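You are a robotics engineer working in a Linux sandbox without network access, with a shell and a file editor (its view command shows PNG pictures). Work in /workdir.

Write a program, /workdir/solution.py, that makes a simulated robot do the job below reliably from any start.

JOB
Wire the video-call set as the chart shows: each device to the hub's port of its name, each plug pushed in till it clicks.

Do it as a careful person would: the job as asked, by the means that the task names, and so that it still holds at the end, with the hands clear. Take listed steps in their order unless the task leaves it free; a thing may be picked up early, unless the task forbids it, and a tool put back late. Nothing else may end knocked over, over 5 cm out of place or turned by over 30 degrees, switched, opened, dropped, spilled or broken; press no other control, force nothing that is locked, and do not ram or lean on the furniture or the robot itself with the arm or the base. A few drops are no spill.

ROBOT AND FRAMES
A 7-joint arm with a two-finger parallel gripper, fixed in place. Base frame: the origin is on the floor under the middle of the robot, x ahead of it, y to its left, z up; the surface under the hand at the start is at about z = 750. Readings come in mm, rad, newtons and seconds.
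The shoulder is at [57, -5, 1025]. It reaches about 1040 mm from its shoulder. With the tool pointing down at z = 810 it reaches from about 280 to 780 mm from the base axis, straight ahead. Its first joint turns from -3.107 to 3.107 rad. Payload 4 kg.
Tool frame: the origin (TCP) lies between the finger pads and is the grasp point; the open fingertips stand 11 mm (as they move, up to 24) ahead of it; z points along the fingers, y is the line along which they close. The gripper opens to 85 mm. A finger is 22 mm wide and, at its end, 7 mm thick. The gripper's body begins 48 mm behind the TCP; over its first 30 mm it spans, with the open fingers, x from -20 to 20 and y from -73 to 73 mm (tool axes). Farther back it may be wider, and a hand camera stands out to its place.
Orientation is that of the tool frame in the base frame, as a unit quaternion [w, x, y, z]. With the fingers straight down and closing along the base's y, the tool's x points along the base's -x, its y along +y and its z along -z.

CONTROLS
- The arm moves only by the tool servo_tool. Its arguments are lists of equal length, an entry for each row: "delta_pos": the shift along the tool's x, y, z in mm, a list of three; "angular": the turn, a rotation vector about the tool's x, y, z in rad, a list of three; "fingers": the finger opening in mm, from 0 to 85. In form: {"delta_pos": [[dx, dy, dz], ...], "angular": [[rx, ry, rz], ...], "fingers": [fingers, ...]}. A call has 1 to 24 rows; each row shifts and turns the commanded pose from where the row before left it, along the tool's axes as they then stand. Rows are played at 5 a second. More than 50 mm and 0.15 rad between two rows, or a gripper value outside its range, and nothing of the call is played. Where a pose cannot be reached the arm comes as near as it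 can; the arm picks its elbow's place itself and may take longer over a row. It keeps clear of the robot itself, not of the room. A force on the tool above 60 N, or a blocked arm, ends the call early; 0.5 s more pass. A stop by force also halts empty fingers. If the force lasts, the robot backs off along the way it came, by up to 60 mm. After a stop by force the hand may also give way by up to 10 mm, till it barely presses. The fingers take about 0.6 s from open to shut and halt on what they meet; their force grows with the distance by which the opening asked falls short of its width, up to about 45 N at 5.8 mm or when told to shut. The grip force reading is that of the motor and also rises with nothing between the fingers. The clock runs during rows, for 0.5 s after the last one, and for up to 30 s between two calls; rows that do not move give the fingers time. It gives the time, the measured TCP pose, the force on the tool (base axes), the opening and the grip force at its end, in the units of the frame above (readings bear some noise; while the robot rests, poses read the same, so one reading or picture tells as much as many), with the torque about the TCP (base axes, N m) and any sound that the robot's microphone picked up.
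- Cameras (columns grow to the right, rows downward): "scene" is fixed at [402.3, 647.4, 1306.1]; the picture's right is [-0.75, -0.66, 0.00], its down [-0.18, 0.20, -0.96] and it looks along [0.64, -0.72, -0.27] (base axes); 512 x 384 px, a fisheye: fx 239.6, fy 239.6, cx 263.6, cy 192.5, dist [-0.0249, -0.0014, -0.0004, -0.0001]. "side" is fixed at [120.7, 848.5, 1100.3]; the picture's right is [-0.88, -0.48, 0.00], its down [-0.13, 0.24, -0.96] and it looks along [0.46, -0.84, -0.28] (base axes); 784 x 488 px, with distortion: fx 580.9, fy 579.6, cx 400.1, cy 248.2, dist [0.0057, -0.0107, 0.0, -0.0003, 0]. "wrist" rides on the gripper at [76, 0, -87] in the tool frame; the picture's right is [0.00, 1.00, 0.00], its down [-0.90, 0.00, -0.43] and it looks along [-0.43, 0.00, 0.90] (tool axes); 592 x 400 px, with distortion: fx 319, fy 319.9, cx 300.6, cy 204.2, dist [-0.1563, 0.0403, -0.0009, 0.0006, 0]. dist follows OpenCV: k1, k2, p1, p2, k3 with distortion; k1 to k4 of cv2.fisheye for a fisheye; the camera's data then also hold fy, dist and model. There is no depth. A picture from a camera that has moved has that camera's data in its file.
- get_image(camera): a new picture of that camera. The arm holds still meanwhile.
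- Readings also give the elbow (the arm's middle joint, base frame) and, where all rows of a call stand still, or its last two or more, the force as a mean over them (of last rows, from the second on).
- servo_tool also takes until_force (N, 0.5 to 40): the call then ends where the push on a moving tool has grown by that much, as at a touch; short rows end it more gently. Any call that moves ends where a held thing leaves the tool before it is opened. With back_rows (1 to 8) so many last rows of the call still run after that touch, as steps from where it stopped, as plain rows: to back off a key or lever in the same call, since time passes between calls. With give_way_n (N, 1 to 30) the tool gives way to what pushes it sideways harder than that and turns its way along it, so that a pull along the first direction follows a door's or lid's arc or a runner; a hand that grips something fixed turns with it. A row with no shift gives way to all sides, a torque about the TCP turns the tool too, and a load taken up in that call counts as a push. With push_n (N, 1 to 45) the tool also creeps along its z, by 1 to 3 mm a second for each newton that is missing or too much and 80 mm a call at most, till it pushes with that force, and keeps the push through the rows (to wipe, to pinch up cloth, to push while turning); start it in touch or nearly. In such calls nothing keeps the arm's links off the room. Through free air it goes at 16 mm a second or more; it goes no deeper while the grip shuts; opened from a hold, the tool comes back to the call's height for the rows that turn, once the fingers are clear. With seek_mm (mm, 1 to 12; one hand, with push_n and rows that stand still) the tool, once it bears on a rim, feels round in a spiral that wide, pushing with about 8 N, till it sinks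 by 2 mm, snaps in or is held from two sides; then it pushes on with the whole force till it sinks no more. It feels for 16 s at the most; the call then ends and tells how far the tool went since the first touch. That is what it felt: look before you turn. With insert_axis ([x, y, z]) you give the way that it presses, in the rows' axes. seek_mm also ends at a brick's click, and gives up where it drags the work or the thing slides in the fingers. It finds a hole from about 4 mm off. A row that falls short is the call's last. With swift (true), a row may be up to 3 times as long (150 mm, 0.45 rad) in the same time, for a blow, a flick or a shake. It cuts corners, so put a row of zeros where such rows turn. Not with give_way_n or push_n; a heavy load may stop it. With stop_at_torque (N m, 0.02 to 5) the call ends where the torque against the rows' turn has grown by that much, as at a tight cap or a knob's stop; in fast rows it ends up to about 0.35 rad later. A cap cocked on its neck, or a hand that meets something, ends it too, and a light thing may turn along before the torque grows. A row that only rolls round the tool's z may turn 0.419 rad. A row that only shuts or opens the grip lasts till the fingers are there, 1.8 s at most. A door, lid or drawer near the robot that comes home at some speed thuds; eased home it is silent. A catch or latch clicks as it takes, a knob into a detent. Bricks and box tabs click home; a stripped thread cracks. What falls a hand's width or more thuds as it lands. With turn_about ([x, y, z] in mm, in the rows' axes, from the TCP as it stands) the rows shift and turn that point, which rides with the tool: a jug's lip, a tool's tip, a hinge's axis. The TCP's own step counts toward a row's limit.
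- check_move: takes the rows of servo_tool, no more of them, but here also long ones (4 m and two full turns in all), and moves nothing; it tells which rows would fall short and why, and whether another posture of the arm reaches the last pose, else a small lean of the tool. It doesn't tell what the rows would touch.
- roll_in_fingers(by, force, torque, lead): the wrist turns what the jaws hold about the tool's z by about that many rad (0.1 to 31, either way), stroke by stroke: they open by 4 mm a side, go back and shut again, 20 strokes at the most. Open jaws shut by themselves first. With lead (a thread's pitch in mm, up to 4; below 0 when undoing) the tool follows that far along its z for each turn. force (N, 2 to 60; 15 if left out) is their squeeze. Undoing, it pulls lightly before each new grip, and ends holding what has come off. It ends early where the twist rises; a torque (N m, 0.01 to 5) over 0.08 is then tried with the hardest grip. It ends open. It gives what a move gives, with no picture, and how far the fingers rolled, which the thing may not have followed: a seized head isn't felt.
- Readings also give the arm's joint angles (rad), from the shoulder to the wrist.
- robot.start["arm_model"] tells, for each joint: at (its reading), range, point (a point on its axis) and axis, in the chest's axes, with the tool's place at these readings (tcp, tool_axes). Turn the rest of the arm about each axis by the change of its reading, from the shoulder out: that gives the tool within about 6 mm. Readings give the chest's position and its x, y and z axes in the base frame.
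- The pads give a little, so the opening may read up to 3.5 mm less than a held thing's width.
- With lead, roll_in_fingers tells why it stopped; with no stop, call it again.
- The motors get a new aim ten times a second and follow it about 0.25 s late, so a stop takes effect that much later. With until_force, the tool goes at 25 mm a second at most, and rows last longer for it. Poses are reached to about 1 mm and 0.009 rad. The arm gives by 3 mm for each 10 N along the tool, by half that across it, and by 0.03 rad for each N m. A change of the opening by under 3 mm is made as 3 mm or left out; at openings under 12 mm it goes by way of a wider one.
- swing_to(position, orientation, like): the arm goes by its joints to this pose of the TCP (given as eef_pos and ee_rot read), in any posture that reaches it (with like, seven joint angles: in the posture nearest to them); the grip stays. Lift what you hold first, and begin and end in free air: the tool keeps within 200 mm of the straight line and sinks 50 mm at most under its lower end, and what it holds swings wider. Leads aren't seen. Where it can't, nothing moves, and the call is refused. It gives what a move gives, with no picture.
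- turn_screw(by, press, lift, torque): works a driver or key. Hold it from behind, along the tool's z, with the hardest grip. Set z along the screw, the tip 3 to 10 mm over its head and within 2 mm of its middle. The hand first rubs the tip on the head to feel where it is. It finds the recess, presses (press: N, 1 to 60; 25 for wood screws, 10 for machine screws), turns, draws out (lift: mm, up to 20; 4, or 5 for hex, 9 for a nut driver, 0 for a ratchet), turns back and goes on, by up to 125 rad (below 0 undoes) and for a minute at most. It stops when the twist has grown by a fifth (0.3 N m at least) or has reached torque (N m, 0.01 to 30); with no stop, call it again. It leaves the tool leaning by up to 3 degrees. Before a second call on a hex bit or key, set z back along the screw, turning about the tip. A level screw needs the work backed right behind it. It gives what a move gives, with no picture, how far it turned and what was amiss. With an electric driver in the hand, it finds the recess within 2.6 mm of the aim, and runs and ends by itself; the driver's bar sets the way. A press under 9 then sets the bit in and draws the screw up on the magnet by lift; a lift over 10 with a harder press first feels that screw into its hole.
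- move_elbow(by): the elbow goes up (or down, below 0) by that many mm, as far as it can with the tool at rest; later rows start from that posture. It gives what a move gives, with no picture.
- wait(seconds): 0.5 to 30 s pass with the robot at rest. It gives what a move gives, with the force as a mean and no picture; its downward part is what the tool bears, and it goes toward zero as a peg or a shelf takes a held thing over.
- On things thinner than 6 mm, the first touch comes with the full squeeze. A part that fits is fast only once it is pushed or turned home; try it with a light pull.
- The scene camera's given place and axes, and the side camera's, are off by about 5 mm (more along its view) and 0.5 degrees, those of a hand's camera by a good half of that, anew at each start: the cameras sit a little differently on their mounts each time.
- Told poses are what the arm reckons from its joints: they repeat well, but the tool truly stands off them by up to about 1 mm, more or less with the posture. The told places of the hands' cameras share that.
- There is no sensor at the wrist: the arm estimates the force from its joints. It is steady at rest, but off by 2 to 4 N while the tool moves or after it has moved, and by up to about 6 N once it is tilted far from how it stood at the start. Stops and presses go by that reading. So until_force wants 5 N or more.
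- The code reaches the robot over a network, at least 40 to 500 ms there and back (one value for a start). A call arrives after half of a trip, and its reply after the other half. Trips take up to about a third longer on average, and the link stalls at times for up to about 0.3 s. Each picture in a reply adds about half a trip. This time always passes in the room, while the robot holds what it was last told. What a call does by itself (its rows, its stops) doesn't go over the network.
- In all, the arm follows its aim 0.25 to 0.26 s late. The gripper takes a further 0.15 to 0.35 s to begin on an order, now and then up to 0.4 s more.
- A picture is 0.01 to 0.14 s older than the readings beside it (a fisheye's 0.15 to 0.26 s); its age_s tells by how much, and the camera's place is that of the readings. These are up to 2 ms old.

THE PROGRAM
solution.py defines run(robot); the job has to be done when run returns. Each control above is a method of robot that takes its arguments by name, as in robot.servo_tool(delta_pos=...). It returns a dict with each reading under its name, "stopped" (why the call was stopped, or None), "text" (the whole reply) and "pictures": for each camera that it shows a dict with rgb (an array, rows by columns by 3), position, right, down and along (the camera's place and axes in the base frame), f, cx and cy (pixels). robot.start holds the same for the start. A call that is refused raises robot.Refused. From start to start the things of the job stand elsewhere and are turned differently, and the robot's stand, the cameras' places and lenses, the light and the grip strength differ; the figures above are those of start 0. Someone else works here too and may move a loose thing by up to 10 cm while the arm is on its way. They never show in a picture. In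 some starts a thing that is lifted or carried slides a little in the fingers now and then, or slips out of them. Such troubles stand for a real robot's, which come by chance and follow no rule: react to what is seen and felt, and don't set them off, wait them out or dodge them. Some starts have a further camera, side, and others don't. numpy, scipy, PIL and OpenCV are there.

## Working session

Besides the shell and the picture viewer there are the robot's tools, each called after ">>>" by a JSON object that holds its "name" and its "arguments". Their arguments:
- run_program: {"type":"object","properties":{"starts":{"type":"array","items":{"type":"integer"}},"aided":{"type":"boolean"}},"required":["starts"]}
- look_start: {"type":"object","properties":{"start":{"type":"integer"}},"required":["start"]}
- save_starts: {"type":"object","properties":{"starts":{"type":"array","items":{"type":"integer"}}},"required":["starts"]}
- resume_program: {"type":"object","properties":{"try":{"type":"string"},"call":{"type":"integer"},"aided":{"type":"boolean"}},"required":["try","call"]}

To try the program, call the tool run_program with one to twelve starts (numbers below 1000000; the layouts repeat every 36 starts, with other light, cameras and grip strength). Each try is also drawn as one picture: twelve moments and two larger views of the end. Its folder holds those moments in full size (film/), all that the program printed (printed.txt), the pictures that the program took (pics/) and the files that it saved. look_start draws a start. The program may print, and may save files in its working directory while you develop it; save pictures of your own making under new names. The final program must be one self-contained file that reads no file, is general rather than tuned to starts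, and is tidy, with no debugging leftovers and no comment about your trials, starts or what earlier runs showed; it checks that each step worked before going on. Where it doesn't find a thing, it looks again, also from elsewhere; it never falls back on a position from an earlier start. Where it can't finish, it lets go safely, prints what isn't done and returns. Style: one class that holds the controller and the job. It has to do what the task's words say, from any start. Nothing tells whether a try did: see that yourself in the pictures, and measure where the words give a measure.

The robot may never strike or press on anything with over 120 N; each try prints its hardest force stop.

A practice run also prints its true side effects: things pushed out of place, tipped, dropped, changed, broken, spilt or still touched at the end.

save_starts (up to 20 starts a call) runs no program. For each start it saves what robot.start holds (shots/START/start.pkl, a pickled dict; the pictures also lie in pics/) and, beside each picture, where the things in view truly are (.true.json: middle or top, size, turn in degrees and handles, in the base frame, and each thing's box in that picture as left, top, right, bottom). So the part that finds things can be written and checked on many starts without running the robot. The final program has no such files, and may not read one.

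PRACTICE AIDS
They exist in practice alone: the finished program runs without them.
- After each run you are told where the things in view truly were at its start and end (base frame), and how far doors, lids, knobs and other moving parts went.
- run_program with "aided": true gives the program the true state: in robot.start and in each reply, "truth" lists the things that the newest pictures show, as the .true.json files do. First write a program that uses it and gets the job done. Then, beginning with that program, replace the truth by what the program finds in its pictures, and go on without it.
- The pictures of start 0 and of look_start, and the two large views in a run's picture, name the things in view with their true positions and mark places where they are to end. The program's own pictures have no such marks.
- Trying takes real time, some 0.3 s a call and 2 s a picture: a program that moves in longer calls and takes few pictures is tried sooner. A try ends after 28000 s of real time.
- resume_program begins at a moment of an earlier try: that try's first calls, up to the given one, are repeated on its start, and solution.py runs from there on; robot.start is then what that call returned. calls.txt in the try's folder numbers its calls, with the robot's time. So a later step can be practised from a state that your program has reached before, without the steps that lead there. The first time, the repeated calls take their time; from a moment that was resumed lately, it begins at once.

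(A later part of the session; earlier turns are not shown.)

```bash
cd /workdir && cat src/h_cable.py src/i_plan.py
```

```text
    # ------------------------------------------------------------------------------ moving a lead
    def leaning(self, pinch, grasp):
        """The tool's pose for a pinched cable, leant about the cable if the reach asks for it."""
        for lean in sorted(np.arange(-0.7, 0.71, 0.05), key=abs):
            tool = pinch @ grasp
            axis = carry(tool, (1, 0, 0)) - tool[:3, 3]
            axis = np.r_[axis[:2] / np.linalg.norm(axis[:2]), 0]
            turn = frame(pinch[:3, 3]) @ nudge(np.r_[0, 0, 0, lean * axis]) @ frame(-pinch[:3, 3])
            if self.slack(turn @ tool) > 4 and self.clear(turn @ tool, 0.0):
                return turn @ tool
        return None

    def cable_moves(self, along, stations):
        """The tool's poses that pinch a cable at the first station and take it through the others.

        A station is a place, a yaw and a height; the cable runs at the given yaw at the first."""
        frames = [self.on_table(*station) for station in stations]
        turned = stations[-1][1] - stations[0][1]
        for tilt in (0.0, 0.25, -0.25, 0.45, -0.45):
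            for yaw in sorted(wrapped(along + np.array([0, np.pi])), key=lambda y: abs(y + turned / 2 - 0.2)):
                grasp = cable_grasp(yaw - stations[0][1], tilt)
                first = frames[0] @ grasp
                if (max(abs(yaw), abs(yaw + turned)) > 2.4 or self.slack(first) < 4
                        or self.slack(shifted(first, (0, 0, 35))) < 0 or not self.clear(first, 16.0)):
                    continue
                poses = [self.leaning(pinch, grasp) for pinch in frames[1:]]
                if all(pose is not None for pose in poses):
                    return [first] + poses
        return None

    def pinch(self, lead, index, pose):
        """Takes a lead's cable at one of its points."""
        at, along = cable_frame(lead.cable, index)
        self.spent.append(at)
        self.fingers = 30.0
        self.travel(self.passable(shifted(pose, (0, 0, 80))), shifted(pose, (0, 0, 35)), rest=2)
        image = top_view([self.look()], self.rail, False)[0][lead.colour]
        shifts = np.arange(-8, 8.1, 0.5)[:, None] * unit(along + np.pi / 2)
        stretch = lead.cable[max(index - 3, 0):index + 4]
        shown = ndimage.gaussian_filter1d(read(image, stretch + shifts[:, None]).mean(1), 2.0)
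        shift = shifts[np.argmax(shown)]
        self.note("pinch", lead.colour, at.round(), "shift", shift.round(1), round(float(shown.max()), 2))
        if shown.max() < 0.25:
            raise Setback(f"the {lead.colour} lead isn't where it was")
        deeper = 0.3 if overhang(at) < 20 else 4 + 1.3 * sag(at)
        pose = shifted(pose, self.rail[:3, :2] @ shift - [0, 0, deeper])
        self.fingers = 15.0
        self.move(shifted(pose, (0, 0, 18)), shifted(pose, (0, 0, 8)), step=12, rest=2)
        self.play([pose], step=5, rest=1)
        self.entangled = True
        self.grip(0)
        self.note("pinched", self.reading["finger_gap"], self.reading["grip_force"], self.force())
        if not 0.1 < self.reading["finger_gap"] < 4.0:
            raise Setback(f"the {lead.colour} cable isn't between the fingers, or not alone")

    def shift_lead(self, lead, index, poses, pause, goal):
        """Pinches a lead, takes it through the poses and lets go. It rests at one, to stop swinging.

        As long as the lead may catch on another, the arm stops at a light pull."""
        self.pinch(lead, index, poses[0])
        self.aim = self.tool()
        self.way_back = [shifted(poses[0], (0, 0, 8))]
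        self.spent.append(goal)
        self.travel(*poses[1:min(pause, 7)], step=24, rest=0, until_force=PULL)
        self.travel(*poses[min(pause - 1, 7):pause], step=24, rest=4)
        self.note("carried", self.reading["finger_gap"], self.force())
        if self.reading["finger_gap"] < 0.1:
            raise Setback(f"the {lead.colour} lead slipped out of the fingers")
        self.way_back = [poses[-1]]
        self.travel(*poses[pause:], step=22)
        self.let_go(18.0, 55.0)

    def draw_by_plug(self, plug, tilt, goals):
        """Takes a plug through the poses, with its lead trailing, and lets go."""
        self.spent += [plug.at, self.place(goals[-1])]
        grasp = np.linalg.inv(self.take_plug(plug, tilt))
        self.travel(*(goal @ grasp for goal in goals), step=24, until_force=PULL)
        self.let_go(plug.kind.width + 10)

    # ------------------------------------------------------------------------------------ planning
    def survey(self, places):
        """Looks at the table from above these places and finds the leads that aren't done."""
        self.rise()
        self.fingers, views = OPEN, []
        if self.place()[1] > 0:
            places = places[::-1]
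        aside, tilt = VIEWPOINTS[self.blind % len(VIEWPOINTS)]
        for y in places:
            target = carry(self.rail, (-145, y + aside, -PORT_HEIGHT))
            self.travel(self.passable(self.eye_at(target, 380, tilt=tilt, above=0.14)))
            views.append(self.look())
        self.note("joints", self.reading["joint angles"])
        self.unwind()
        return self.read_scene(views)

    def read_scene(self, views):
        maps, seen = top_view(views, self.rail)
        maps["white"][(overhang(PLAN) > -3) & (maps["white"] < 0.55)] = 0
        fixed = np.zeros(seen.shape, np.float32)
        for port in self.home:
            cv2.polylines(fixed, [cells([(0, port), (-42, port)])], False, 1.0, 16)
        plugs = [plug for plug in find_plugs(maps) if plug.at[0] < -22 or abs(plug.yaw) > 0.6]
        leads = [lead for colour in KINDS for lead in
                 self.leads_of(colour, [plug for plug in plugs if plug.colour == colour], maps, views)]
        self.note("scene", [(l.colour, [(p.at.round().tolist(), round(p.yaw, 1), round(p.score, 1)) for p in l.plugs], len(l.cable), [r[0] for r in l.rows], l.anchor) for l in leads])
        return Record(maps=maps, seen=seen, fixed=fixed, leads=leads, lenient=self.blind > 2)

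    def leads_of(self, colour, plugs, maps, views):
        """Joins the loose plugs of one colour to each other, or to the ends that are home."""
        rows = [row for row in CHART if row[1] == colour]
        free = [row for row in rows if self.home.isdisjoint(row[2:])]
        begun = [Record(row=row, port=port, at=self.seen_at(views, (-40, port, 0))) for row in rows
                 for port in row[2:] if port in self.home and not self.home.issuperset(row[2:])]
        unfinished = len(free) + len(begun)
        loose, single, leads = plugs[:unfinished + len(free)], [], []
        while loose:
            plug = loose.pop(0)
            others = loose + [other for other, _ in single]
            cable, end = trace(maps, plug, [rear(other) for other in others] + [one.at for one in begun])
            if end is None:
                single.append((plug, cable))
            elif end < len(others):
                loose = [other for other in loose if other is not others[end]]
                single = [entry for entry in single if entry[0] is not others[end]]
                leads.append(make_lead([plug, others[end]], cable, free))
            else:
                socket = begun.pop(end - len(others))
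                leads.append(make_lead([plug], cable, [socket.row], socket.port))
        for socket in begun:
            found = hidden_plug(maps, colour, socket.at)
            near = [entry for entry in single if found and np.linalg.norm(entry[0].at - found[0].at) < 30]
            if single and not free:
                near = single
            if near or found:
                plug, cable = near[0] if near else found
                single = [entry for entry in single if entry[0] is not plug]
                leads.append(make_lead([plug], cable, [socket.row], socket.port))
        if len(single) == 2 and len(leads) == unfinished - 1 and sum(lead.anchor is None for lead in leads) < len(free):
            (one, first), (other, second), half = *single, int(CABLE / 10)
            leads.append(make_lead([one, other], np.concatenate([first[:half], second[:half][::-1]]), free))
        else:
            leads += [make_lead([plug], cable, free) for plug, cable in single]
        if len(views) > 1 and sum(lead.anchor is None for lead in leads) < len(free):
            wired = [follow(maps, colour, self.seen_at(views, (-40, port, 0)), np.pi)
                     for row in rows for port in row[2:] if self.home.issuperset(row[2:])]
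            found = hidden_lead(maps, colour, wired + [lead.course for lead in leads])
            leads += [make_lead(*found, free)] if found else []
        return leads

    def seen_at(self, views, point):
        """Where a raised point of the rail's frame shows in the top view."""
        eye = min((carry(np.linalg.inv(self.rail), view.pose[:3, 3]) for view in views),
                  key=lambda eye: abs(eye[1] - point[1]))
        return (eye + (point - eye) * (eye[2] + PORT_HEIGHT - 4) / (eye[2] - point[2]))[:2]

    def repeats(self, places):
        """How often the fingers have been at each of these places to no avail."""
        return sum((np.linalg.norm(places - place, axis=-1) < 12).astype(float) for place in self.spent)

    def pluggable(self, scene, plug, port, turn=1.6):
        """The act that takes this plug from where it lies into the port, or None."""
        if abs(plug.yaw) > turn or overhang(plug.at) > -15 or not lies_free(scene, plug):
            return None
        tilt, back = self.grasp_tilt(plug, port), 0 if tip_is_free(scene, plug) else 25
        return None if tilt is None else partial(self.plug_in, plug, port, tilt, back)

    def second_plug_steps(self, scene, lead):
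        """Ways to go on with a lead that has one end home."""
        row, (plug,) = lead.rows[0], lead.plugs
        port = sum(row[2:]) - lead.anchor
        act = self.pluggable(scene, plug, port, 2.0)
        if act is not None:
            yield Step(0.0, "plug", lead, row, act)
        yield from self.drag_steps(scene, lead, 0.0) if dangles(lead) else self.tug_steps(scene, lead, row, 1.0, port)

    def tug_steps(self, scene, lead, row, cost, port=None):
        """A way to lay a lead's first plug in a free place, by the cable just behind it."""
        plug, room = lead.plugs[0], room_round(scene, lead)
        indices = [i for i in range(3, min(len(lead.cable) - 2, 44)) if can_pinch(scene, lead, i)]
        spots = patch(np.arange(-210.0, -69, 10), np.arange(-400.0, 401, 10))
        for index in sorted(indices, key=lambda i: i + 4 * self.repeats(lead.cable[i]))[:16:5]:
            at, along = cable_frame(lead.cable, index)
            behind = 5 * index + RELIEF + plug.kind.length / 2
            way = 0 if port is None else np.sign(port - lead.anchor)
            start, lift, options = float(wrapped(along + np.pi)), 35 + 2.5 * index, []
            wanted = (0.0, -0.45, 0.45) if port is None else way * np.array([0.5, 0.8, 1.1])
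            for yaw in np.unique(np.clip(wanted, start - TWIST, start + TWIST)):
                grips, apart = spots - behind * unit(yaw), np.linalg.norm(spots - plug.at, axis=1)
                rating = (crowding(room, plug.kind, spots, yaw) + apart / 200 + 5 * (apart < 25)
                          + np.maximum(overhang(grips) + 15, 0) / 10 + self.repeats(grips))
                if port is None:
                    rating += abs(yaw) + np.maximum(np.abs(spots[:, 1]) - 300, 0) / 100
                else:
                    pull = np.linalg.norm(grips - [-90, lead.anchor], axis=1) + 5 * index
                    side = (spots[:, 1] - lead.anchor) * way
                    rating += 9 * (pull > min(CABLE, 5 * len(lead.cable)) - 90) + np.abs(side - 40 - 100 * abs(yaw)) / 80
                options += [(rating[k], grips[k], spots[k], yaw) for k in np.argsort(rating)[:8]]
            for rating, grip, spot, yaw in sorted(options, key=lambda option: option[0]):
                poses = self.cable_moves(along, [
                    (at, start, 0), (at + 25 * unit(along), start, lift), (grip + 35 * unit(yaw), yaw, lift),
                    (grip + 10 * unit(yaw), yaw, 15), (grip, yaw, 7)])
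                landed = Record(at=spot, yaw=yaw, kind=plug.kind)
                if poses is not None and (port is None or self.grasp_tilt(landed, port) is not None):
                    yield Step(cost + rating, "tug", lead, row,
                               partial(self.shift_lead, lead, index, poses, 3, grip), (index, spot, yaw))
                    return

    def first_plug_steps(self, scene, lead, row):
        """Ways to plug in one end of a loose lead from where it lies."""
        plugs, ports = sorted(lead.plugs, key=lambda plug: plug.at[1]), sorted(row[2:])
        for k in (0, 1) if len(plugs) == 2 else ():
            plug, other, port = plugs[k], plugs[1 - k], ports[k]
            strain = first_plug_strain(other.at, port, ports[1 - k])
            act = self.pluggable(scene, plug, port) if strain < 8 else None
            if act is not None:
                hindered = self.pluggable(scene, other, ports[1 - k]) is None
                awkward = strain > 2.5 or abs(other.yaw) > 1.2
                yield Step(2 + strain + 3.5 * awkward + 1.5 * hindered + 0.7 * (not tip_is_free(scene, plug)),
                           "plug", lead, row, act)

    def carry_steps(self, scene, lead, row):
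        """A way to lift a loose lead by its middle and lay it down before its ports."""
        kind, ports, whole = lead.plugs[0].kind, sorted(row[2:]), len(lead.plugs) == 2
        middle = (len(lead.cable) - 1) / 2 if whole else CABLE / 10
        indices = [i for i in range(int(middle) - 12, min(int(middle) + 14, len(lead.cable) - 3))
                   if can_pinch(scene, lead, i)]
        indices.sort(key=lambda i: abs(i - middle) + 1.5 * self.repeats(lead.cable[i]))
        centre = np.mean([lead.cable[0], lead.cable[min(int(2 * middle), len(lead.cable) - 1)]], 0)
        if np.linalg.norm(centre - lead.cable[0]) > 60 and not whole:
            centre = lead.cable[0]
        centre = centre + 25 * np.mean([unit(plug.yaw) for plug in lead.plugs], 0)
        covered = any(plug.at[0] > -190 and min(other[2:]) - 20 < plug.at[1] < max(other[2:]) + 20
                      for plug in lead.plugs for other in CHART if self.home.issuperset(other[2:]))
        room = room_round(scene, lead)
        spots = patch(np.arange(-175.0, -69, 7.5), np.arange(-390.0, 391, 7.5))
        for index in indices[:16:4]:
            at, along = cable_frame(lead.cable, index)
            facing = max(wrapped(along + np.array([1, -1]) * np.pi / 2),
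                         key=lambda yaw: unit(yaw) @ (lead.cable.mean(0) - at))
            longer = 5 * (index - middle) * np.sign(np.sin(along - facing))
            options = []
            for yaw in (0.0, -0.3, 0.3):
                right, left = np.moveaxis(placed(np.array([(longer, -29), (-longer, 29)]), spots, yaw), 1, 0)
                rating = (crowding(room, kind, right, yaw) + crowding(room, kind, left, yaw) + 2 * abs(yaw)
                          + np.minimum(first_plug_strain(left, *ports), first_plug_strain(right, *ports[::-1]))
                          + np.abs(spots[:, 0] + 105) / 150 + 3 * (np.linalg.norm(spots - centre, axis=1) < 25)
                          + self.repeats(spots))
                options += [(rating[k], spots[k], yaw, (right[k], left[k])) for k in np.argsort(rating)[:25]]
            for rating, spot, yaw, landed in sorted(options, key=lambda option: option[0]):
                if any(self.grasp_tilt(Record(at=place, yaw=yaw, kind=kind), port) is None
                       for place, port in zip(landed, ports)):
                    continue
                stations, pause = carry_stations(at, facing, centre, covered, spot, yaw, abs(longer))
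                poses = self.cable_moves(along, stations)
                if poses is not None:
                    yield Step(3.5 + rating + abs(longer) / 25 + 2 * (not whole), "carry", lead, row,
                               partial(self.shift_lead, lead, index, poses, pause, spot), (longer, spot, yaw, covered))
                    return
                break

    def drag_steps(self, scene, lead, cost):
        """A way to draw a lead by any free point of its cable to more room, or back onto the table."""
        indices = [i for i in range(2, len(lead.cable) - 2) if can_pinch(scene, lead, i)]
        nearest, far = (-100, 140) if dangles(lead) else (-150, 100)
        spots = patch(nearest - np.arange(0.0, 76, 25), np.arange(-400.0, 401, 20))
        cramped = np.maximum(50 - read(room_round(scene, lead), spots), 0) / 20
        cramped += np.maximum(overhang(spots) + 25, 0) / 10 + self.repeats(spots)
        for index in sorted(indices, key=lambda i: i + 20 * self.repeats(lead.cable[i]))[::3]:
            at, along = cable_frame(lead.cable, index)
            rating = cramped + np.abs(np.linalg.norm(spots - at, axis=1) - far) / 40
            if lead.anchor is not None:
                pull = np.linalg.norm(spots - [-40, lead.anchor], axis=1) + 5 * index
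                rating += 9 * (pull > min(CABLE, 5 * len(lead.cable)) - 30)
            spot = spots[np.argmin(rating)]
            poses = self.cable_moves(along, [(at, 0, 0), (at, 0, 35), (spot, 0, 35), (spot, 0, 7)])
            if poses is not None and rating.min() < 9:
                yield Step(cost + rating.min(), "drag", lead, None,
                           partial(self.shift_lead, lead, index, poses, 3, spot), (index, spot))
                return

    def draw_steps(self, scene, lead, plug):
        """Ways to draw a loose lead out by one of its plugs, along the front of the table."""
        if overhang(plug.at) > -15 or not lies_free(scene, plug):
            return
        room, low = room_round(scene, lead), plug.kind.height / 2 + 2
        for way in (-1, 1):
            spots, yaw = patch([-200.0], plug.at[1] + way * np.arange(120, 301, 20)), way * 1.3
            rating = (crowding(room, plug.kind, spots, yaw) + self.repeats(spots) + self.repeats(plug.at)
                      + (300 - np.abs(spots[:, 1] - plug.at[1])) / 120 + abs(wrapped(yaw - plug.yaw)))
            for k in np.argsort(rating):
                goals = [self.on_table(plug.at, plug.yaw, low + 15),
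                         self.on_table((-200, plug.at[1] + 60 * way), yaw, low + 25),
                         self.on_table(spots[k], yaw, low + 25), self.on_table(spots[k], yaw, low)]
                tilt = self.tilt_for(plug, goals)
                if tilt is not None and rating[k] < 9 and abs(spots[k, 1]) < 470:
                    yield Step(9 + rating[k], "draw", lead, None, partial(self.draw_by_plug, plug, tilt, goals), spots[k])
                    break

    def last_resorts(self, scene, lead):
        """Ways to get a lead out of a place where the usual steps don't serve."""
        loose = lead.anchor is None
        ports = [(row, port) for row in lead.rows for port in row[2:] if port != lead.anchor]
        for plug, cable in zip(lead.plugs, (lead.cable, lead.cable[::-1])):
            row, port = min(ports, key=lambda entry: abs(entry[1] - plug.at[1]))
            act = self.pluggable(scene, plug, port, 2.8)
            if act is not None:
                yield Step((18 if loose else 3) + abs(plug.yaw), "plug", lead, row, act)
            if loose:
                plugs = sorted(lead.plugs, key=lambda other: other is not plug)
                yield from self.tug_steps(scene, make_lead(plugs, cable, lead.rows), None, 10.0)
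                yield from self.draw_steps(scene, lead, plug)
        yield from self.drag_steps(scene, lead, 13.0 if loose else 8.0)

    def loose_lead_steps(self, scene, lead, rows, resorts):
        """Ways to begin with a loose lead. Those on top come first, and tangles are undone early."""
        others = [other for other in scene.leads if other is not lead]
        under = np.array([lies_over(scene.maps, other, lead) for other in others if touches(other, lead)])
        to_plug = np.interp(under, (-0.5, -0.2, 0.2, 0.6), (-1, 2, 2, 7)).sum()
        to_carry = np.interp(under, (-0.5, 0.2, 0.6), (-1.5, -1, 7)).sum()
        covering = [(plug.at[1], 0.3 + 2.0 * lies_badly(other, others)) for other in others for plug in other.plugs]
        for row in rows:
            extra = abs(row[3]) / 150 + sum(cost for y, cost in covering if min(row[2:]) < y < max(row[2:]))
            yield from dearer(self.first_plug_steps(scene, lead, row), extra + to_plug)
            yield from dearer(self.carry_steps(scene, lead, row), extra + to_carry)
        if resorts:
            yield from dearer(self.last_resorts(scene, lead), max(to_plug, 0) / 2 + 4 * (not lies_badly(lead, others)))

    def steps(self, scene, only):
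        """All the ways to get on with the job, or only with one row, from what the survey shows."""
        for lead in scene.leads:
            rows = [row for row in lead.rows if only in (None, row)]
            if rows and lead.anchor is None:
                yield from self.loose_lead_steps(scene, lead, rows, only is None)
            elif rows:
                yield from self.second_plug_steps(scene, lead)
                yield from self.last_resorts(scene, lead)

    def advance(self, row):
        """Looks and takes the best step. Gives the chart's row if its lead is still to be finished."""
        self.checked.clear()
        self.fruitless += 1
        if self.fruitless % 4 == 0:
            self.rise()
            self.check_plugs([port for _, _, *ports in CHART for port in ports
                              if port in self.home and not self.home.issuperset(ports)])
        scene = self.survey([-345, -115, 115, 345] if row is None else [np.mean(row[2:])])
        steps = [step._replace(cost=step.cost + 1.5 * self.tried[step.name, step.lead.colour])
                 for step in self.steps(scene, row)]
        steps.sort(key=lambda step: step.cost)
        self.note("steps", [(round(float(s.cost), 1), s.name, s.lead.colour, s.row and s.row[0]) for s in steps[:7]], steps and steps[0].info)
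        if not steps or (row is not None and steps[0].cost > 8):
            self.blind += row is None
            raise Setback("there is no good way to go on from this view")
        step = steps[0]
        self.tried[step.name, step.lead.colour] += 1
        step.take()
        return None if step.row is None or self.home.issuperset(step.row[2:]) else step.row

    def withdraw(self):
        """Puts down what the hand holds and takes the hand up from the table."""
        self.aim = self.tool()
        with suppress(Setback):
            if self.way_back and self.fingers == 0 and self.reading["finger_gap"] > 0.1:
                self.travel(*self.way_back, step=20)
        self.aim, self.way_back = self.tool(), []
        with suppress(Setback):
            if self.fingers == 0:
                self.grip(min(max(self.reading["finger_gap"] + 10, 16), OPEN))
            self.aim = self.tool()
            self.play([self.aim @ frame((0, 0, -40))], step=25)
        self.rise()

    def wire(self, row=None):
        """Does the job, step by step, and prints what is left undone."""
        for _ in range(ROUNDS):
            self.checkpoint(row)
            try:
                if not self.calibrated:
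                    self.find_rail()
                    self.calibrate()
                elif len(self.home) < len(PORTS):
                    row = self.advance(row)
                else:
                    self.check_plugs(self.home - self.checked)
                    break
            except Setback as trouble:
                self.note("SETBACK", trouble)
                self.withdraw()
                row = None
        self.withdraw()
        left = [name for name, _, *ports in CHART if not self.checked.issuperset(ports)]
        print(f"Not done or not checked: {', '.join(left)}." if left else "All six leads are wired.")
```

```bash
cd /workdir && cat src/c_rail.py src/e_plug.py; cat tmp/dev.py tmp/full.py mk.sh tmp/res.sh tmp/brief.sh tmp/ed.py
```

```text
# ------------------------------------------------------------------------------ seeing the rail
def spot_rail(view):
    """The rail's rough pose, from the row of light plates, and how clearly they stand out."""
    xs, ys = np.arange(450.0, 860.0, 1.5), np.arange(-650.0, 850.0, 2.0)
    grid = np.stack(np.meshgrid(xs, ys, [TABLE + PORT_HEIGHT], indexing="ij"), -1)[:, :, 0]
    light = np.log(view.grey + 8)

    def at(y, z):
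        return sample(light, project(view, grid + [0, y, z]))

    plate = np.min([at(y, z) for y in (-11, 11) for z in (-5, 0, 5)], 0)
    around = np.max([at(-21, 0), at(21, 0), at(-9, -16), at(9, -16)], 0)
    likeness = np.clip(np.nan_to_num(plate - around), 0, 0.5)
    best = (0.0, None)
    for yaw in np.radians(np.arange(-12, 12.1, 0.5)):
        score = sum(np.roll(likeness, (round(y * np.sin(yaw) / 1.5), round(-y * np.cos(yaw) / 2)),
                            (0, 1)) for y in PORTS)
        i, j = np.unravel_index(np.argmax(score), score.shape)
        if score[i, j] > best[0]:
            best = (score[i, j], frame(grid[i, j], yaw))
    return best[1], best[0]


def plate_edges(view, rail, reach):
    """Points on the plates' rims (rail frame), their outward directions and the pixels found."""
    w, h = PLATE
    rim = [((0, s * w, z), (0, s, 0)) for s in (-1, 1) for z in np.linspace(-h + 3, h - 3, 6)]
    rim += [((0, y, s * h), (0, 0, s)) for s in (-1, 1) for y in np.linspace(-w + 3, w - 3, 8)]
    points = np.array([np.add(point, (0, y, 0)) for y in PORTS for point, _ in rim])
    out = np.array([way for _ in PORTS for _, way in rim], float)
    pixels = project(view, carry(rail, points))
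    along = project(view, carry(rail, points + np.cross(out, (1, 0, 0)))) - pixels
    normal = along[:, ::-1] * [1, -1] / (np.linalg.norm(along, axis=1, keepdims=True) + 1e-9)
    growth = np.sum((project(view, carry(rail, points + out)) - pixels) * normal, 1)
    normal *= np.sign(growth)[:, None]
    offset, slope = find_edges(view.grey, pixels, normal, reach)
    level = np.nan_to_num(sample(view.grey, pixels), nan=1e6)
    keep = (slope > 0.08 * level) & (np.abs(growth) > 0.35) & (sample(view.free, pixels, 0) > 0.99)
    return Record(points=points[keep], normal=normal[keep],
                  pixels=(pixels + normal * offset[:, None])[keep])


def plate_misfit(view, edges, rail, pose=None):
    off = project(view, carry(rail, edges.points), pose) - edges.pixels
    return np.sum(off * edges.normal, 1) + view.bloom


def fit_rail(view, rail, spread, reaches=(4, 2.5, 1.5), pivot=np.eye(4)):
    """The rail's pose as one view shows it, and the number of rim points that agree."""
    def moved(step):
        return rail @ pivot @ nudge(step) @ np.linalg.inv(pivot)

    step = np.zeros(6)
    for reach in reaches:
        edges = plate_edges(view, moved(step), reach)
        step = solve(lambda s: plate_misfit(view, edges, moved(s)), step, spread, reach / 4)
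    return moved(step), int(np.sum(np.abs(plate_misfit(view, edges, moved(step))) < 0.7))

# ------------------------------------------------------------------------ seeing a plug close by
def plug_corners(kind):
    """The corners of a plug's body, which has rounded long edges and tapers at its rear."""
    quarter = np.radians([0, 30, 60, 90])
    ring = np.concatenate([(np.array([kind.width, kind.height]) / 2 - kind.corner
                            + kind.corner * unit(quarter)) * signs
                           for signs in ((1, 1), (1, -1), (-1, 1), (-1, -1))])
    half = kind.length / 2
    return np.concatenate([np.c_[np.full(len(ring), x), ring * scale] for x, scale in
                           ((half, 0.94), (half - 0.7, 1.0), (3 - half, 1.0), (-half, 0.8))])


def plug_edges(view, image, kind, pose, reach):
    """Points on a plug's outline (its frame), their outward directions and the pixels found."""
    corners = plug_corners(kind)
    pixels = project(view, carry(pose, corners))
    hull = cv2.convexHull(pixels.astype(np.float32), returnPoints=False)[:, 0]
    points, normals = [], []
    for a, b in zip(hull, np.roll(hull, -1)):
        side = pixels[b] - pixels[a]
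        count = int(np.linalg.norm(side) / 2.5)
        normal = side[::-1] * [1, -1] / (np.linalg.norm(side) + 1e-9)
        normal *= np.sign(normal @ (pixels[a] - pixels.mean(0)))
        points += [corners[a] + (corners[b] - corners[a]) * (k + 0.5) / count for k in range(count)]
        normals += [normal] * count
    points, normals = np.reshape(points, (-1, 3)), np.reshape(normals, (-1, 2))
    pixels = project(view, carry(pose, points))
    offset, slope = find_edges(image, pixels, normals, reach)
    pixels = pixels + normals * offset[:, None]
    inside, outside = (sample(image, pixels + way * normals, 0.0) for way in (-3.0, 3.0))
    keep = (slope > 0.025) & (inside > 0.2) & (outside < 0.65 * inside)
    return Record(points=points[keep], normal=normals[keep], pixels=pixels[keep], of=len(points))


def fit_plug(views, colour, pose, spread, reaches=(9, 5, 3, 2)):
    """A plug's pose as the views show it, and the share of its outline that agrees in each."""
    images = [view.hues[colour] for view in views]

    def misfits(step):
        return [np.sum((project(view, carry(pose @ nudge(step), edges.points)) - edges.pixels)
                       * edges.normal, 1) for view, edges in zip(views, found)]

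    step = np.zeros(6)
    for reach in reaches:
        found = [plug_edges(view, image, KINDS[colour], pose @ nudge(step), reach)
                 for view, image in zip(views, images)]
        step = solve(lambda s: np.concatenate(misfits(s)), step, np.asarray(spread), reach / 3)
    shares = [np.sum(np.abs(misfit) < 1.2) / max(edges.of, 1) for misfit, edges in zip(misfits(step), found)]
    return pose @ nudge(step), shares


def fit_raised_plug(views, colour, flat):
    """The pose of a plug that may be propped up or on its edge, and how well the views agree."""
    kind, fits = KINDS[colour], []
    towards = views[0].pose[:3, 3] - flat[:3, 3]
    for roll in (0, np.pi / 2) if kind.width > kind.height + 4 else (0,):
        for up, dip in ((0, 0), (6, 0.3), (14, 0.4)):
            guess = shifted(flat, up * towards / towards[2]) @ frame(pitch=dip, roll=roll)
            pose, shares = fit_plug(views, colour, guess, PROPPED, (9, 6, 4, 3, 2))
            fits.append((pose, min(shares) - 0.05 * (up > 0 or roll > 0)))
    return max(fits, key=lambda fit: fit[1])

import pickle, os, traceback
np.set_printoptions(suppress=True, linewidth=200, legacy="1.25")
class Counted:
    def __init__(self, robot, calls=0):
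        self.inner, self.calls, self.start, self.Refused = robot, calls, robot.start, robot.Refused
    def __getattr__(self, name):
        def call(**kw):
            self.calls += 1
            return getattr(self.inner, name)(**kw)
        return call

class Dev(WiringJob):
    limit = 44
    def note(self, *a):
        with open("log.txt", "a") as f:
            print(f"[{self.reading['clock']:.0f} #{self.robot.calls}]", *a, file=f)
    def checkpoint(self, row=None):
        state = {k: v for k, v in self.__dict__.items() if k not in ("robot", "reading")}
        state["reading"] = {k: v for k, v in self.reading.items() if k != "pictures"}
        state["row"] = row
        pickle.dump(state, open(f"ck_{self.robot.calls}.pkl", "wb"))
        self.note("checkpoint", sorted(self.home))
        self.rounds = getattr(self, "rounds", 0) + 1
        if self.rounds > self.limit:
            raise RuntimeError("too many rounds")
    @classmethod
    def resume(cls, robot, run, call):
        j = cls.__new__(cls)
        j.__dict__.update(pickle.load(open(f"/workdir/runs/{run}/ck_{call}.pkl", "rb")))
        j.robot = Counted(robot, call)
        for k, v in dict(calibrated=True, blind=0, checked=set(), fruitless=0, entangled=False).items(): j.__dict__.setdefault(k, v)
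        return j
    def command(self, control, **kw):
        super().command(control, **kw)
        r = self.reading
        if r["stopped"] or "out of reach" in r["text"]:
            txt = " / ".join(l for l in r["text"].split("\n") if not l.startswith(("clock", "ee_rot", "chest", "moment", "elbow")))
            if "until_force" not in kw or "reach" in r["text"]:
                self.note("   STOP", repr(r["stopped"]), txt[:520])
    def overview(self, *ys):
        vs = []
        self.fingers = OPEN
        for y in ys:
            self.travel(self.eye_at(carry(self.rail, (-145, y, -37)), 380, 0, 0.45, above=0.18)); vs.append(self.look())
        maps, _ = top_view(vs, self.rail)
        return maps, find_plugs(maps)
    def look(self):
        v = super().look()
        self.shots = getattr(self, "shots", 0) + 1
        self.note("   (pic", self.shots, ")") if False else None
        return v
    def read_scene(self, views):
        scene = super().read_scene(views)
        COL = dict(red=(0,0,255),blue=(255,120,0),green=(0,200,0),yellow=(0,220,255),white=(255,255,255))
        im = np.clip(sum(scene.maps[c][::-1,::-1,None]*np.array(COL[c])*0.9 for c in scene.maps)+scene.fixed[::-1,::-1,None]*60,0,255).astype(np.uint8).copy()
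        px = lambda p: np.round(np.stack([PLAN_Y[-1]-p[...,1],PLAN_X[-1]-p[...,0]],-1)).astype(np.int32)
        for l in scene.leads:
            cv2.polylines(im,[px(l.cable)],False,(255,0,255),1)
            for p in l.plugs:
                cv2.arrowedLine(im,tuple(px(p.at)),tuple(px(p.at+30*unit(p.yaw))),(255,0,255) if lies_free(scene,p) else (0,0,0),2)
        cv2.imwrite(f"plan_{self.robot.calls:04d}.png", im[:390,130:1130])
        return scene

def run(robot):
    j = Dev(Counted(robot))
    try:
        j.wire()
    except Exception:
        j.note(traceback.format_exc()); print(traceback.format_exc()[-200:])
    print("home", len(j.home), "rounds", getattr(j, "rounds", 0), "setbacks", open("log.txt").read().count("SETBACK"))
#!/bin/bash
# usage: mk.sh tail.py ...
cd /workdir; cat src/[a-z]_*.py > main.py; cat main.py "$@" > solution.py; python3 -m py_compile solution.py
#!/bin/bash
# res.sh run call rounds : build a solution that goes on from a checkpoint
cd /workdir
cat > tmp/res.py <<EOT

def run(robot):
    j = Dev.resume(robot, "$1", $2)
    j.rounds, j.limit = 0, $3
    try:
        j.wire(j.row)
    except Exception as e:
        j.note(traceback.format_exc()); print(repr(e))
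    print("home", len(j.home), "rounds", j.rounds, "setbacks", open("log.txt").read().count("SETBACK"))
EOT
./mk.sh tmp/dev.py tmp/res.py
#!/bin/bash
# brief.sh run [from] [to]
grep -E "steps|SETBACK|joints|pinched|Error|Refused" /workdir/runs/$1/log.txt | sed -E "s/array//g; s/\), \(/ | /g; s/'//g" | cut -c1-${2:-170}
def sub(f, old, new):
    f='/workdir/src/'+f; s=open(f).read(); assert s.count(old)==1,(f,old[:50],s.count(old)); open(f,'w').write(s.replace(old,new))
def repl(f, a, b, new):
    f='/workdir/src/'+f; s=open(f).read(); i=s.index(a); k=s.index(b,i) if b else len(s); open(f,'w').write(s[:i]+new+s[k:])
```

```bash
cd /workdir && cat src/d_leads.py
```

```text
# ----------------------------------------------------------------------------- seeing the leads
def hues(rgb):
    """How much of each lead's colour there is, with the table as grey 1 and a plug near 1."""
    r, g, b = np.moveaxis(rgb, -1, 0)
    raw = dict(red=r - np.maximum(g, b), green=g - np.maximum(r, b), blue=b - np.maximum(r, g),
               yellow=np.minimum(r, g) - b, white=rgb.min(-1))
    return {colour: raw[colour] / kind.vivid for colour, kind in KINDS.items()}


def table_colour(view, rail):
    grid = np.stack(np.meshgrid(np.arange(-240.0, -15, 5), np.arange(-400.0, 400, 5), [-PORT_HEIGHT]), -1)
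    pixels = project(view, carry(rail, grid.reshape(-1, 3)))
    pixels = pixels[sample(view.free, pixels, 0) > 0.99].astype(int)
    shown = view.rgb[pixels[:, 1], pixels[:, 0]] if len(pixels) > 50 else view.rgb.reshape(-1, 3)
    return np.median(shown, 0) + 1


def overhang(points):
    """How far places of the top view lie beyond the table's edge."""
    beyond = np.array([EDGE, END]) + ROUNDING - points
    return np.linalg.norm(np.maximum(beyond, 0), axis=-1) - ROUNDING


def sag(points):
    """How far a cable hangs below the table's top at these places."""
    return 0.003 * np.clip(overhang(points), 0, 120) ** 2


def top_view(views, rail, masked=True):
    """Maps of each colour on the table, every place taken from the view that sees it best."""
    grid = carry(rail, np.dstack([PLAN, 4 - PORT_HEIGHT - sag(PLAN)]))
    maps = {colour: np.zeros(grid.shape[:2], np.float32) for colour in KINDS}
    nearest = np.full(grid.shape[:2], np.inf)
    for view in views:
        pixels = project(view, grid).astype(np.float32)
        rgb = cv2.remap(view.rgb, pixels, None, cv2.INTER_LINEAR, borderMode=cv2.BORDER_REPLICATE)
        seen = cv2.remap(np.maximum(view.free, not masked), pixels, None, cv2.INTER_NEAREST) > 0
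        far = np.where(seen, np.abs(grid[..., 1] - view.pose[1, 3]), np.inf)
        level = table_colour(view, rail)
        found, ground = hues(rgb / level), hues(cv2.medianBlur(rgb.astype(np.uint8), 51) / level)
        for colour in KINDS:
            rise = np.clip(found[colour] - np.maximum(ground[colour], 0), 0, 1)
            maps[colour] = np.where(far < nearest, rise, maps[colour]).astype(np.float32)
        nearest = np.minimum(nearest, far)
    return maps, np.isfinite(nearest)


def read(image, points, outside=0.0):
    """A top view's values at points of the rail's frame."""
    cells = np.moveaxis(np.asarray(points)[..., :2] - [PLAN_X[0], PLAN_Y[0]], -1, 0)
    return ndimage.map_coordinates(image, cells.reshape(2, -1), order=1, cval=outside).reshape(cells.shape[1:])


def unit(angle):
    return np.stack([np.cos(angle), np.sin(angle)], -1)


def patch(xs, ys):
    return np.stack(np.meshgrid(xs, ys), -1).reshape(-1, 2)


def placed(points, at, yaw):
    """Points of a flat frame at each of the places and yaws."""
    yaw = np.asarray(yaw)[..., None]
    return (np.asarray(at)[..., None, :] + points[:, :1] * unit(yaw)
            + points[:, 1:] * unit(yaw + np.pi / 2))


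def match_plug(image, kind, at):
    """The place and yaw near a point where a plug fits best, flat or on its edge, and how well."""
    matches = [match_outline(image, kind.length / 2, kind.width / 2, at)]
    if kind.width > kind.height + 4:
        at, yaw, score = match_outline(image, kind.length / 2, kind.height / 2, at)
        matches.append((at, yaw, 0.75 * score))
    return max(matches, key=lambda match: match[2])


def match_outline(image, x, y, at):
    """The best match near a point for a body of this half length and half width, with a cable."""
    parts = ((1.0, patch(np.linspace(2 - x, x - 2, 7), [1.5 - y, 0, y - 1.5])),
             (-0.5, patch(np.linspace(2 - x, x - 2, 5), [-y - 3, y + 3])),
             (-0.2, patch([x + 2.5, -x - 3.5], [-y, y])),
             (0.4, patch(-x - np.array([4.0, 9, 14, 19]), [0])),
             (-0.2, patch(x + np.array([3.0, 13, 17]), [0])))
    points = np.concatenate([part for _, part in parts])
    weights = np.concatenate([np.full(len(part), share / len(part)) for share, part in parts])
    best = np.r_[at, 0.0]
    for shifts, turns in ((np.arange(-8, 9, 2), np.arange(36) * np.pi / 18),
                          (np.arange(-2, 2.1, 0.5), np.linspace(-0.15, 0.15, 11))):
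        trials = best + np.stack(np.meshgrid(shifts, shifts, turns), -1).reshape(-1, 3)
        scores = read(image, placed(points, trials[:, :2], trials[:, 2])) @ weights
        best = trials[np.argmax(scores)]
    fill = read(image, placed(parts[0][1], best[:2], best[2])).mean()
    return best[:2], float(wrapped(best[2])), float(min(scores.max(), 1.3 * fill))


def find_plugs(maps):
    """All plugs that lie in the top view."""
    plugs = []
    for colour, kind in KINDS.items():
        thick = cv2.GaussianBlur(cv2.erode(maps[colour], np.ones((5, 5))), (0, 0), 2.5)
        peaks = (thick > 0.35) & (thick == cv2.dilate(thick, np.ones((13, 13))))
        seeds = sorted(np.argwhere(peaks), key=lambda cell: -thick[tuple(cell)])[:14]
        found = [match_plug(maps[colour], kind, cell + [PLAN_X[0], PLAN_Y[0]]) for cell in seeds]
        for at, yaw, score in sorted(found, key=lambda match: -match[2]):
            taken = [point for plug in plugs for point in
                     (plug.at, plug.at + unit(plug.yaw) * (20 if colour != plug.colour else 8),
                      plug.at - 8 * unit(plug.yaw))]
            if score > 0.6 and all(np.linalg.norm(at - point) > 11 for point in taken):
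                plugs.append(Record(colour=colour, kind=kind, at=at, yaw=yaw, score=score))
    return plugs


def rear(plug):
    return plug.at - unit(plug.yaw) * (plug.kind.length / 2 + RELIEF)


def trace(maps, plug, goals, step=5.0):
    """Follows a plug's cable. Gives its course and which of the goal points it ends at, if any."""
    own = cv2.GaussianBlur(maps[plug.colour], (0, 0), 1.0)
    cover = np.max([maps[colour] for colour in KINDS if colour != plug.colour], 0)
    gains = np.maximum(np.minimum(own, 0.3) + 0.5 * own, 0.4 * np.minimum(cover, 0.5)) - 0.25
    turns = np.linspace(-0.48, 0.48, 17)
    paths, yaw, bend, score = rear(plug)[None, None], np.array([plug.yaw + np.pi]), np.zeros(1), np.zeros(1)
    best, ended = (-np.inf, paths[0]), (0.0, None, None)
    for count in range(1, int((CABLE + 50) / step)):
        parent, turn = np.repeat(np.arange(len(yaw)), len(turns)), np.tile(turns, len(yaw))
        yaw = yaw[parent] + turn
        at = paths[parent, -1] + step * unit(yaw)
        score = score[parent] + read(gains, at, -0.25) - 2 * turn ** 2 - 2 * (turn - bend[parent]) ** 2
        order = np.argsort(-score)
        keys = np.round(at[order] / 2) @ [1, 1e3] + 1e6 * np.round(yaw[order] / 0.2)
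        keep = order[np.sort(np.unique(keys, return_index=True)[1])[:600]]
        near = np.abs(at[keep, None] - at[keep]).max(-1) < 9
        keep = keep[np.tril(near).sum(1) <= 50][:150]
        paths = np.concatenate([paths[parent[keep]], at[keep, None]], 1)
        yaw, bend, score = yaw[keep], turn[keep], score[keep]
        if score[0] > best[0]:
            best = (score[0], paths[0])
        for index, goal in enumerate(goals if count * step > CABLE - 60 else ()):
            off = np.linalg.norm(paths[:, -1] - goal, axis=1)
            rating = np.where(off < 6, score / count - 0.01 * off, 0)
            if rating.max() > max(ended[0], 0.08):
                ended = (rating.max(), paths[np.argmax(rating)], index)
    return ended[1:] if ended[2] is not None else (best[1], None)


def lies_over(maps, upper, lower):
    """Above zero where the first lead lies on the second, below zero where it lies under it."""
    def dense(path):
        return ndimage.zoom(path, (5, 1), order=1)

    def shown(lead, path, near):
        values = read(maps[lead.colour], path)
        return np.mean(np.minimum(values[near] / np.median(values), 1))

    a, b = dense(upper.course), dense(lower.course)
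    apart = np.linalg.norm(a[:, None] - b, axis=2)
    if apart.min() > 2:
        return 0.0
    return shown(upper, a, apart.min(1) <= 2) - shown(lower, b, apart.min(0) <= 2)


def outline_course(plugs, cable):
    """A lead's course from tip to tip."""
    ends = [plug.at + np.arange(plug.kind.length / 2 + plug.kind.tip, -22, -5)[:, None] * unit(plug.yaw)
            for plug in plugs]
    return np.concatenate([ends[0], cable] + [end[::-1] for end in ends[1:]])


def cells(points):
    return np.round(np.asarray(points) - [PLAN_X[0], PLAN_Y[0]])[..., ::-1].astype(np.int32)


def strangers(scene, colour):
    """Where the top view shows something other than a lead of that colour."""
    return np.max([scene.fixed] + [scene.maps[other] for other in KINDS if other != colour], 0)


def room_round(scene, lead):
    """How far each place of the table is from all but this lead."""
    own = np.zeros(scene.fixed.shape, np.uint8)
    cv2.polylines(own, [cells(lead.course)], False, 1, 9)
    for plug in lead.plugs:
        span = plug.at + np.outer([-12, 12 + plug.kind.tip], unit(plug.yaw))
        cv2.polylines(own, [cells(span)], False, 1, int(plug.kind.width + 8))
    taken = np.max([scene.fixed] + [image * (1 - own * (colour in (lead.colour, "white")))
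                                    for colour, image in scene.maps.items()], 0) > 0.3
    taken[overhang(PLAN) > -4] = False
    return cv2.distanceTransform(np.uint8(~taken & scene.seen), cv2.DIST_L2, 5)


def cells_over(image, plug, xs, ys):
    """How many cells of a patch of the plug's frame the image fills."""
    return int((read(image, placed(patch(xs, ys), plug.at, plug.yaw)) > 0.4).sum())


def lies_free(scene, plug):
    """Tells whether nothing lies over a plug's body or where the fingers would close on it."""
    half, side = plug.kind.length / 2, plug.kind.width / 2
    others = strangers(scene, plug.colour)
    anything = np.maximum(others, scene.maps[plug.colour])
    bodies = cv2.morphologyEx(anything, cv2.MORPH_OPEN, np.ones((7, 7)))
    hits = cells_over(others, plug, np.arange(-half - 5, half - 3), np.arange(-side - 3, side + 4))
    for way in (-1, 1):
        hits += cells_over(anything, plug, np.arange(-half - 3, 4), way * np.arange(side + 4, side + 13))
        hits += cells_over(bodies, plug, np.arange(-half - 8, 9), way * np.arange(side + 6, side + 18))
    return plug.score > 0 and hits < 8


def tip_is_free(scene, plug):
    """Tells whether a plug can be lifted straight up without raising another lead."""
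    half, side = plug.kind.length / 2, plug.kind.width / 2
    others = np.max([scene.fixed] + [image for colour, image in scene.maps.items()
                                     if colour not in (plug.colour, "white")], 0)
    front = np.arange(half - 3, half + plug.kind.tip + 3)
    return (cells_over(others, plug, front, np.arange(-side - 3, side + 4))
            + cells_over(scene.maps["white"], plug, front, [-side - 4, -side - 3, side + 3, side + 4])) < 4


def cable_frame(cable, index):
    """The place and the direction of a cable at one of its points."""
    dx, dy = cable[min(index + 2, len(cable) - 1)] - cable[max(index - 2, 0)]
    return cable[index], np.arctan2(dy, dx)


def can_pinch(scene, lead, index):
    """Tells whether the cable lies at this point, with nothing else where the fingers would close."""
    at, along = cable_frame(lead.cable, index)
    if overhang(at) > 100 or (lead.anchor is not None and len(lead.cable) - index < 20):
        return False
    across = np.arange(-15.0, 16)
    own = read(scene.maps[lead.colour], placed(patch(np.arange(-10.0, 11), across), at, along))
    own = own.reshape(len(across), -1)
    zone = patch(np.arange(-11.0, 12), across[8:-8]) if scene.lenient else patch(np.arange(-13.0, 14), across)
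    others = read(strangers(scene, lead.colour), placed(zone, at, along))
    hits = (others > 0.4).sum() + (own[np.abs(across) > 6] > 0.4).sum()
    return hits < 6 and own[np.abs(across) < 3].max(0).mean() > 0.25


def make_lead(plugs, cable, rows, anchor=None):
    """A lead: its loose plugs, its cable, the chart's rows that it can serve, and its port, if any."""
    return Record(colour=plugs[0].colour, plugs=plugs, cable=cable, rows=rows, anchor=anchor,
                  course=outline_course(plugs, cable))


def follow(maps, colour, at, yaw):
    """The course of a cable from one of its points on."""
    kind = KINDS[colour]
    start = at - unit(yaw) * (kind.length / 2 + RELIEF)
    return trace(maps, Record(colour=colour, kind=kind, at=start, yaw=yaw + np.pi), [])[0]


def end_plug(colour, path):
    """The plug that has to lie where a cable's course begins, though its outline doesn't show."""
    at, along = cable_frame(path, 3)
    return Record(colour=colour, kind=KINDS[colour], at=at, yaw=float(wrapped(along + np.pi)), score=0.0)


def hidden_plug(maps, colour, socket):
    """The plug and the cable of a lead that is followed from its port, or None."""
    path = follow(maps, colour, socket, np.pi)[::-1]
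    return (end_plug(colour, path), path[8:]) if len(path) >= 30 else None


def hidden_lead(maps, colour, known):
    """The plugs and the cable of a lead of which only the cable shows, apart from known courses."""
    rest = maps[colour] * (overhang(PLAN) < -6)
    for course in known:
        cv2.polylines(rest, [cells(course)], False, 0.0, 25)
    rest = cv2.GaussianBlur(rest, (0, 0), 1.5)
    at = PLAN[np.unravel_index(np.argmax(cv2.blur(rest, (25, 25)) * np.minimum(rest, 0.3)), rest.shape)]
    yaws = np.arange(0, np.pi, 0.1)
    yaw = yaws[np.argmax(read(rest, placed(patch(np.arange(-12.0, 13), [0]), at, yaws)).sum(1))]
    path = np.concatenate([follow(maps, colour, at, yaw)[:0:-1], follow(maps, colour, at, yaw + np.pi)])
    if not 45 < len(path) < 95 or np.mean(read(rest, path) > 0.15) < 0.6:
        return None
    return [end_plug(colour, path), end_plug(colour, path[::-1])], path[8:-8]


def dangles(lead):
    """Tells whether a lead's first plug seems to hang over the table's edge."""
    return lead.plugs[0].score == 0 and overhang(lead.plugs[0].at) > -25


def touches(one, other):
    return np.linalg.norm(one.course[:, None] - other.course, axis=2).min() < 4


def lies_badly(lead, leads):
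    """Tells whether a lead would be hard to get at once another is wired over it."""
    return (any(touches(lead, other) for other in leads if other is not lead)
            or any(abs(plug.yaw) > 1.3 for plug in lead.plugs) or lead.cable[len(lead.cable) // 2, 0] > -150)


def crowding(room, kind, spots, yaw):
    """A cost for laying a plug at each of the spots, by how near other things are."""
    free = read(room, placed(patch([-20.0, -8, 4, 16, 26], [0]), spots, yaw)).min(-1)
    off_limits = (spots[:, 0] > -60) | (overhang(spots) > -45)
    return (np.clip(kind.width / 2 + 26 - free, 0, 24) / 10) ** 2 + 9 * off_limits


def first_plug_strain(other, port, other_port):
    """A cost for plugging one end in while the other lies there: it shouldn't be dragged or crossed."""
    side = (other[..., 1] - port) * np.sign(other_port - port)
    apart = np.hypot(side, other[..., 0] + 60)
    return np.maximum(apart - 170, 0) / 40 + np.maximum(55 - side, 0) / 12 + np.abs(side - 90) / 400


def carry_stations(at, facing, plugs, covered, spot, yaw, longer):
    """Places, yaws and heights for the pinched middle of a lead, and how many lead up to its pause.

    The lead is stood up over its plugs, or drawn out the way it lies where a wired one covers it,
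    carried with the plugs hanging, and laid down backwards so that they point ahead."""
    hang = HANG + longer
    x, y = (at[0], at[1] if abs(facing) > 0.9 else plugs[1]) if covered else plugs
    top = np.array([np.clip(x, -185, -115), y])
    stations = [(at, facing, 0.0)]
    stations += [(top + (at - top) * np.cos(turn), facing, (hang - 25) * np.sin(turn))
                 for turn in (0.15, 0.5, 0.85, 1.2, np.pi / 2)]
    end = spot + (18 + longer) * unit(yaw)
    stations += [(top, facing, hang + 40), ((min(end[0], -140), end[1]), yaw, hang + 40), (end, yaw, hang + 30)]
    pause = len(stations)
    stations += [(end - (155 + longer) * (np.cos(turn)) * unit(yaw), yaw, (hang - 27) * np.sin(turn))
                 for turn in (np.pi / 2, 1.3, 1.0, 0.7, 0.4, 0.06)]
    return stations, pause
```

```bash
cd /workdir && ls runs | tail -14; tail -40 runs/036_*2/log.txt 2>/dev/null | cut -c1-420 | tail -40; ls -d runs/036*
```

```text
034_start28
035_start28
036_start0
036_start1
036_start2
036_start20
036_start27
036_start28
036_start3
036_start33
036_start34
036_start35
036_start4
036_start5
[660 #371] take green [-164.   -6.] 0.06 moved [ 0.5 -0.5] 1.29 share 0.9
[660 #371] 3d green [0.055, -0.071, 0.121, -0.039, -0.018, -0.002] 0.9 -0.018
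[663 #373] gap 16.0 43.9 [-1.18 -0.02  1.12] [-0.519  0.02  -0.049  0.     0.001 -0.002] [ 0.  0.  0.  0. -0.  0.]
[667 #376] in hand [-0.216 -1.057 -0.     0.    -0.    -0.005] 0.76 free [-0.658  0.012 -1.653  0.001 -0.228  0.001] 0.81 rail [-0.267  0.09  -0.01   0.001 -0.001 -0.001] 140
[671 #379] probe 0 1.1 tip [ 4.2 -0.8  1.4] F [-0.   0.3 -0.7]
[673 #380]   push [6. 0. 1.] tip [ 5.  -1.   1.4] F [-9.   0.1  2.3] rot [-0.002 -0.008  0.001] 16.0 []
[674 #381]   push [10.   0.1  2. ] tip [ 8.5 -0.7  1.2] F [-7.2  0.3  0.2] rot [-0.002 -0.004  0.001] 16.0 ['snap']
[678 #385] seat green -22.0 0.5 0.91
[678 #385] checkpoint [-345.0, -265.0, -110.0, -66.0, -22.0, 22.0, 66.0, 110.0, 185.0, 265.0, 345.0]
[681 #388] joints [-0.85, 0.237, -0.841, 1.77, 0.194, 0.97, -0.044]
[681 #388] scene [('green', [([-148.0, -92.0], -0.9, 1.2)], 67, ['PANEL'], -22.0)]
[681 #388] steps [(0.0, 'plug', 'green', 'PANEL'), (1.3, 'tug', 'green', 'PANEL'), (3.9, 'plug', 'green', 'PANEL'), (8.0, 'drag', 'green', None)] None
[687 #392] take green [-148.  -92.] -0.87 moved [ 1.5 -1.5] 1.3 share 0.92
[687 #392] 3d green [0.146, 0.059, -0.012, -0.0, -0.017, 0.003] 0.91 -0.017
[691 #394] gap 16.0 43.3 [-0.2  -0.36  2.22] [-0.351  0.048  0.209 -0.001 -0.003  0.003] [ 0. -0. -0.  0.  0. -0.]
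[695 #397] in hand [ 0.564 -1.01  -0.     0.    -0.    -0.004] 0.75 free [ 0.106 -0.006 -0.194  0.001 -0.029  0.001] 0.76 rail [-0.083  0.191  0.048  0.001 -0.001 -0.   ] 111
[699 #399] probe 0 1.1 tip [ 3.3 -0.7  1. ] F [ 3.3 -1.8 -0.7]
[700 #400]   push [ 6.  -0.2  1. ] tip [ 3.4 -0.8  1.1] F [-8.5 -0.1  2. ] rot [ 0.002 -0.011  0.001] 16.0 []
[702 #401]   push [10.  -0.2  2. ] tip [ 4.7 -0.8  1.2] F [-12.7   0.9   2.1] rot [ 0.003 -0.011  0.005] 16.0 []
[703 #402]   push [14.  -0.1  2.9] tip [ 8.7 -0.6  0.8] F [-11.9   1.   -0.3] rot [-0.004 -0.003 -0.008] 16.0 ['snap']
[707 #406] seat green -185.0 0.2 0.91
[707 #406] checkpoint [-345.0, -265.0, -185.0, -110.0, -66.0, -22.0, 22.0, 66.0, 110.0, 185.0, 265.0, 345.0]
[709 #408] seat white -345.0 0.5 0.81
[710 #410] seat blue -265.0 0.4 0.93
[712 #412] seat green -185.0 0.1 0.92
[713 #414] seat white -110.0 0.0 0.8
[715 #416] seat blue -66.0 0.3 0.91
[716 #418] seat green -22.0 0.4 0.92
[718 #420] seat yellow 22.0 0.2 0.93
[719 #422] seat blue 66.0 0.4 0.87
[721 #424] seat red 110.0 0.3 0.9
[722 #426] seat yellow 185.0 0.4 0.93
[724 #428] seat blue 265.0 0.1 0.93
[726 #430] seat red 345.0 0.5 0.92
[728 #432]    STOP None eef_pos: [584.9, 392.6, 918.1] / contact_force: [0.1, 0.4, 0.0] / finger_gap: 21.8 / grip_force: 0.1 / joint angles: [1.478, 1.438, 1.906, 1.513, 1.644, -1.312, -3.058] / out of reach, approached as far as the arm can: row 2 (row 2: joint 7 at its end (1 is at the shoulder); short by 42.0 mm and 0.0 rad) / joints allow a turn about the tool's z of: [0.0, -6.109]
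[728 #432] CAUGHT 1.2
[733 #433]    STOP None eef_pos: [584.1, 393.2, 829.7] / contact_force: [-0.2, -0.5, -0.3] / finger_gap: 21.8 / grip_force: 0.1 / joint angles: [1.504, 1.552, 1.778, 1.583, 1.543, -1.176, -3.068] / out of reach, approached as far as the arm can: row 3 (row 3: joint 7 at its end (1 is at the shoulder); short by 0.0 mm and 0.122 rad) / joints allow a turn about the tool's z of: [0.0, -6.283]
[734 #434]    STOP None eef_pos: [584.5, 392.4, 873.2] / contact_force: [-0.4, 0.0, -1.3] / finger_gap: 21.8 / grip_force: 0.0 / joint angles: [1.503, 1.457, 1.791, 1.562, 1.628, -1.189, -3.058] / out of reach, approached as far as the arm can: row 2 (row 2: joint 7 at its end (1 is at the shoulder); short by 22.0 mm and 0.0 rad) / joints allow a turn about the tool's z of: [0.0, -6.109]
[734 #434] CAUGHT -2.4
[754 #437] unwound [ 1.47   1.372  1.944  1.464  1.702 -1.354 -0.689] [0.621, 0.503, -0.016, 1.307, 0.012, 1.33, -0.639]
runs/036_start0
runs/036_start1
runs/036_start2
runs/036_start20
runs/036_start27
runs/036_start28
runs/036_start3
runs/036_start33
runs/036_start34
runs/036_start35
runs/036_start4
runs/036_start5
```

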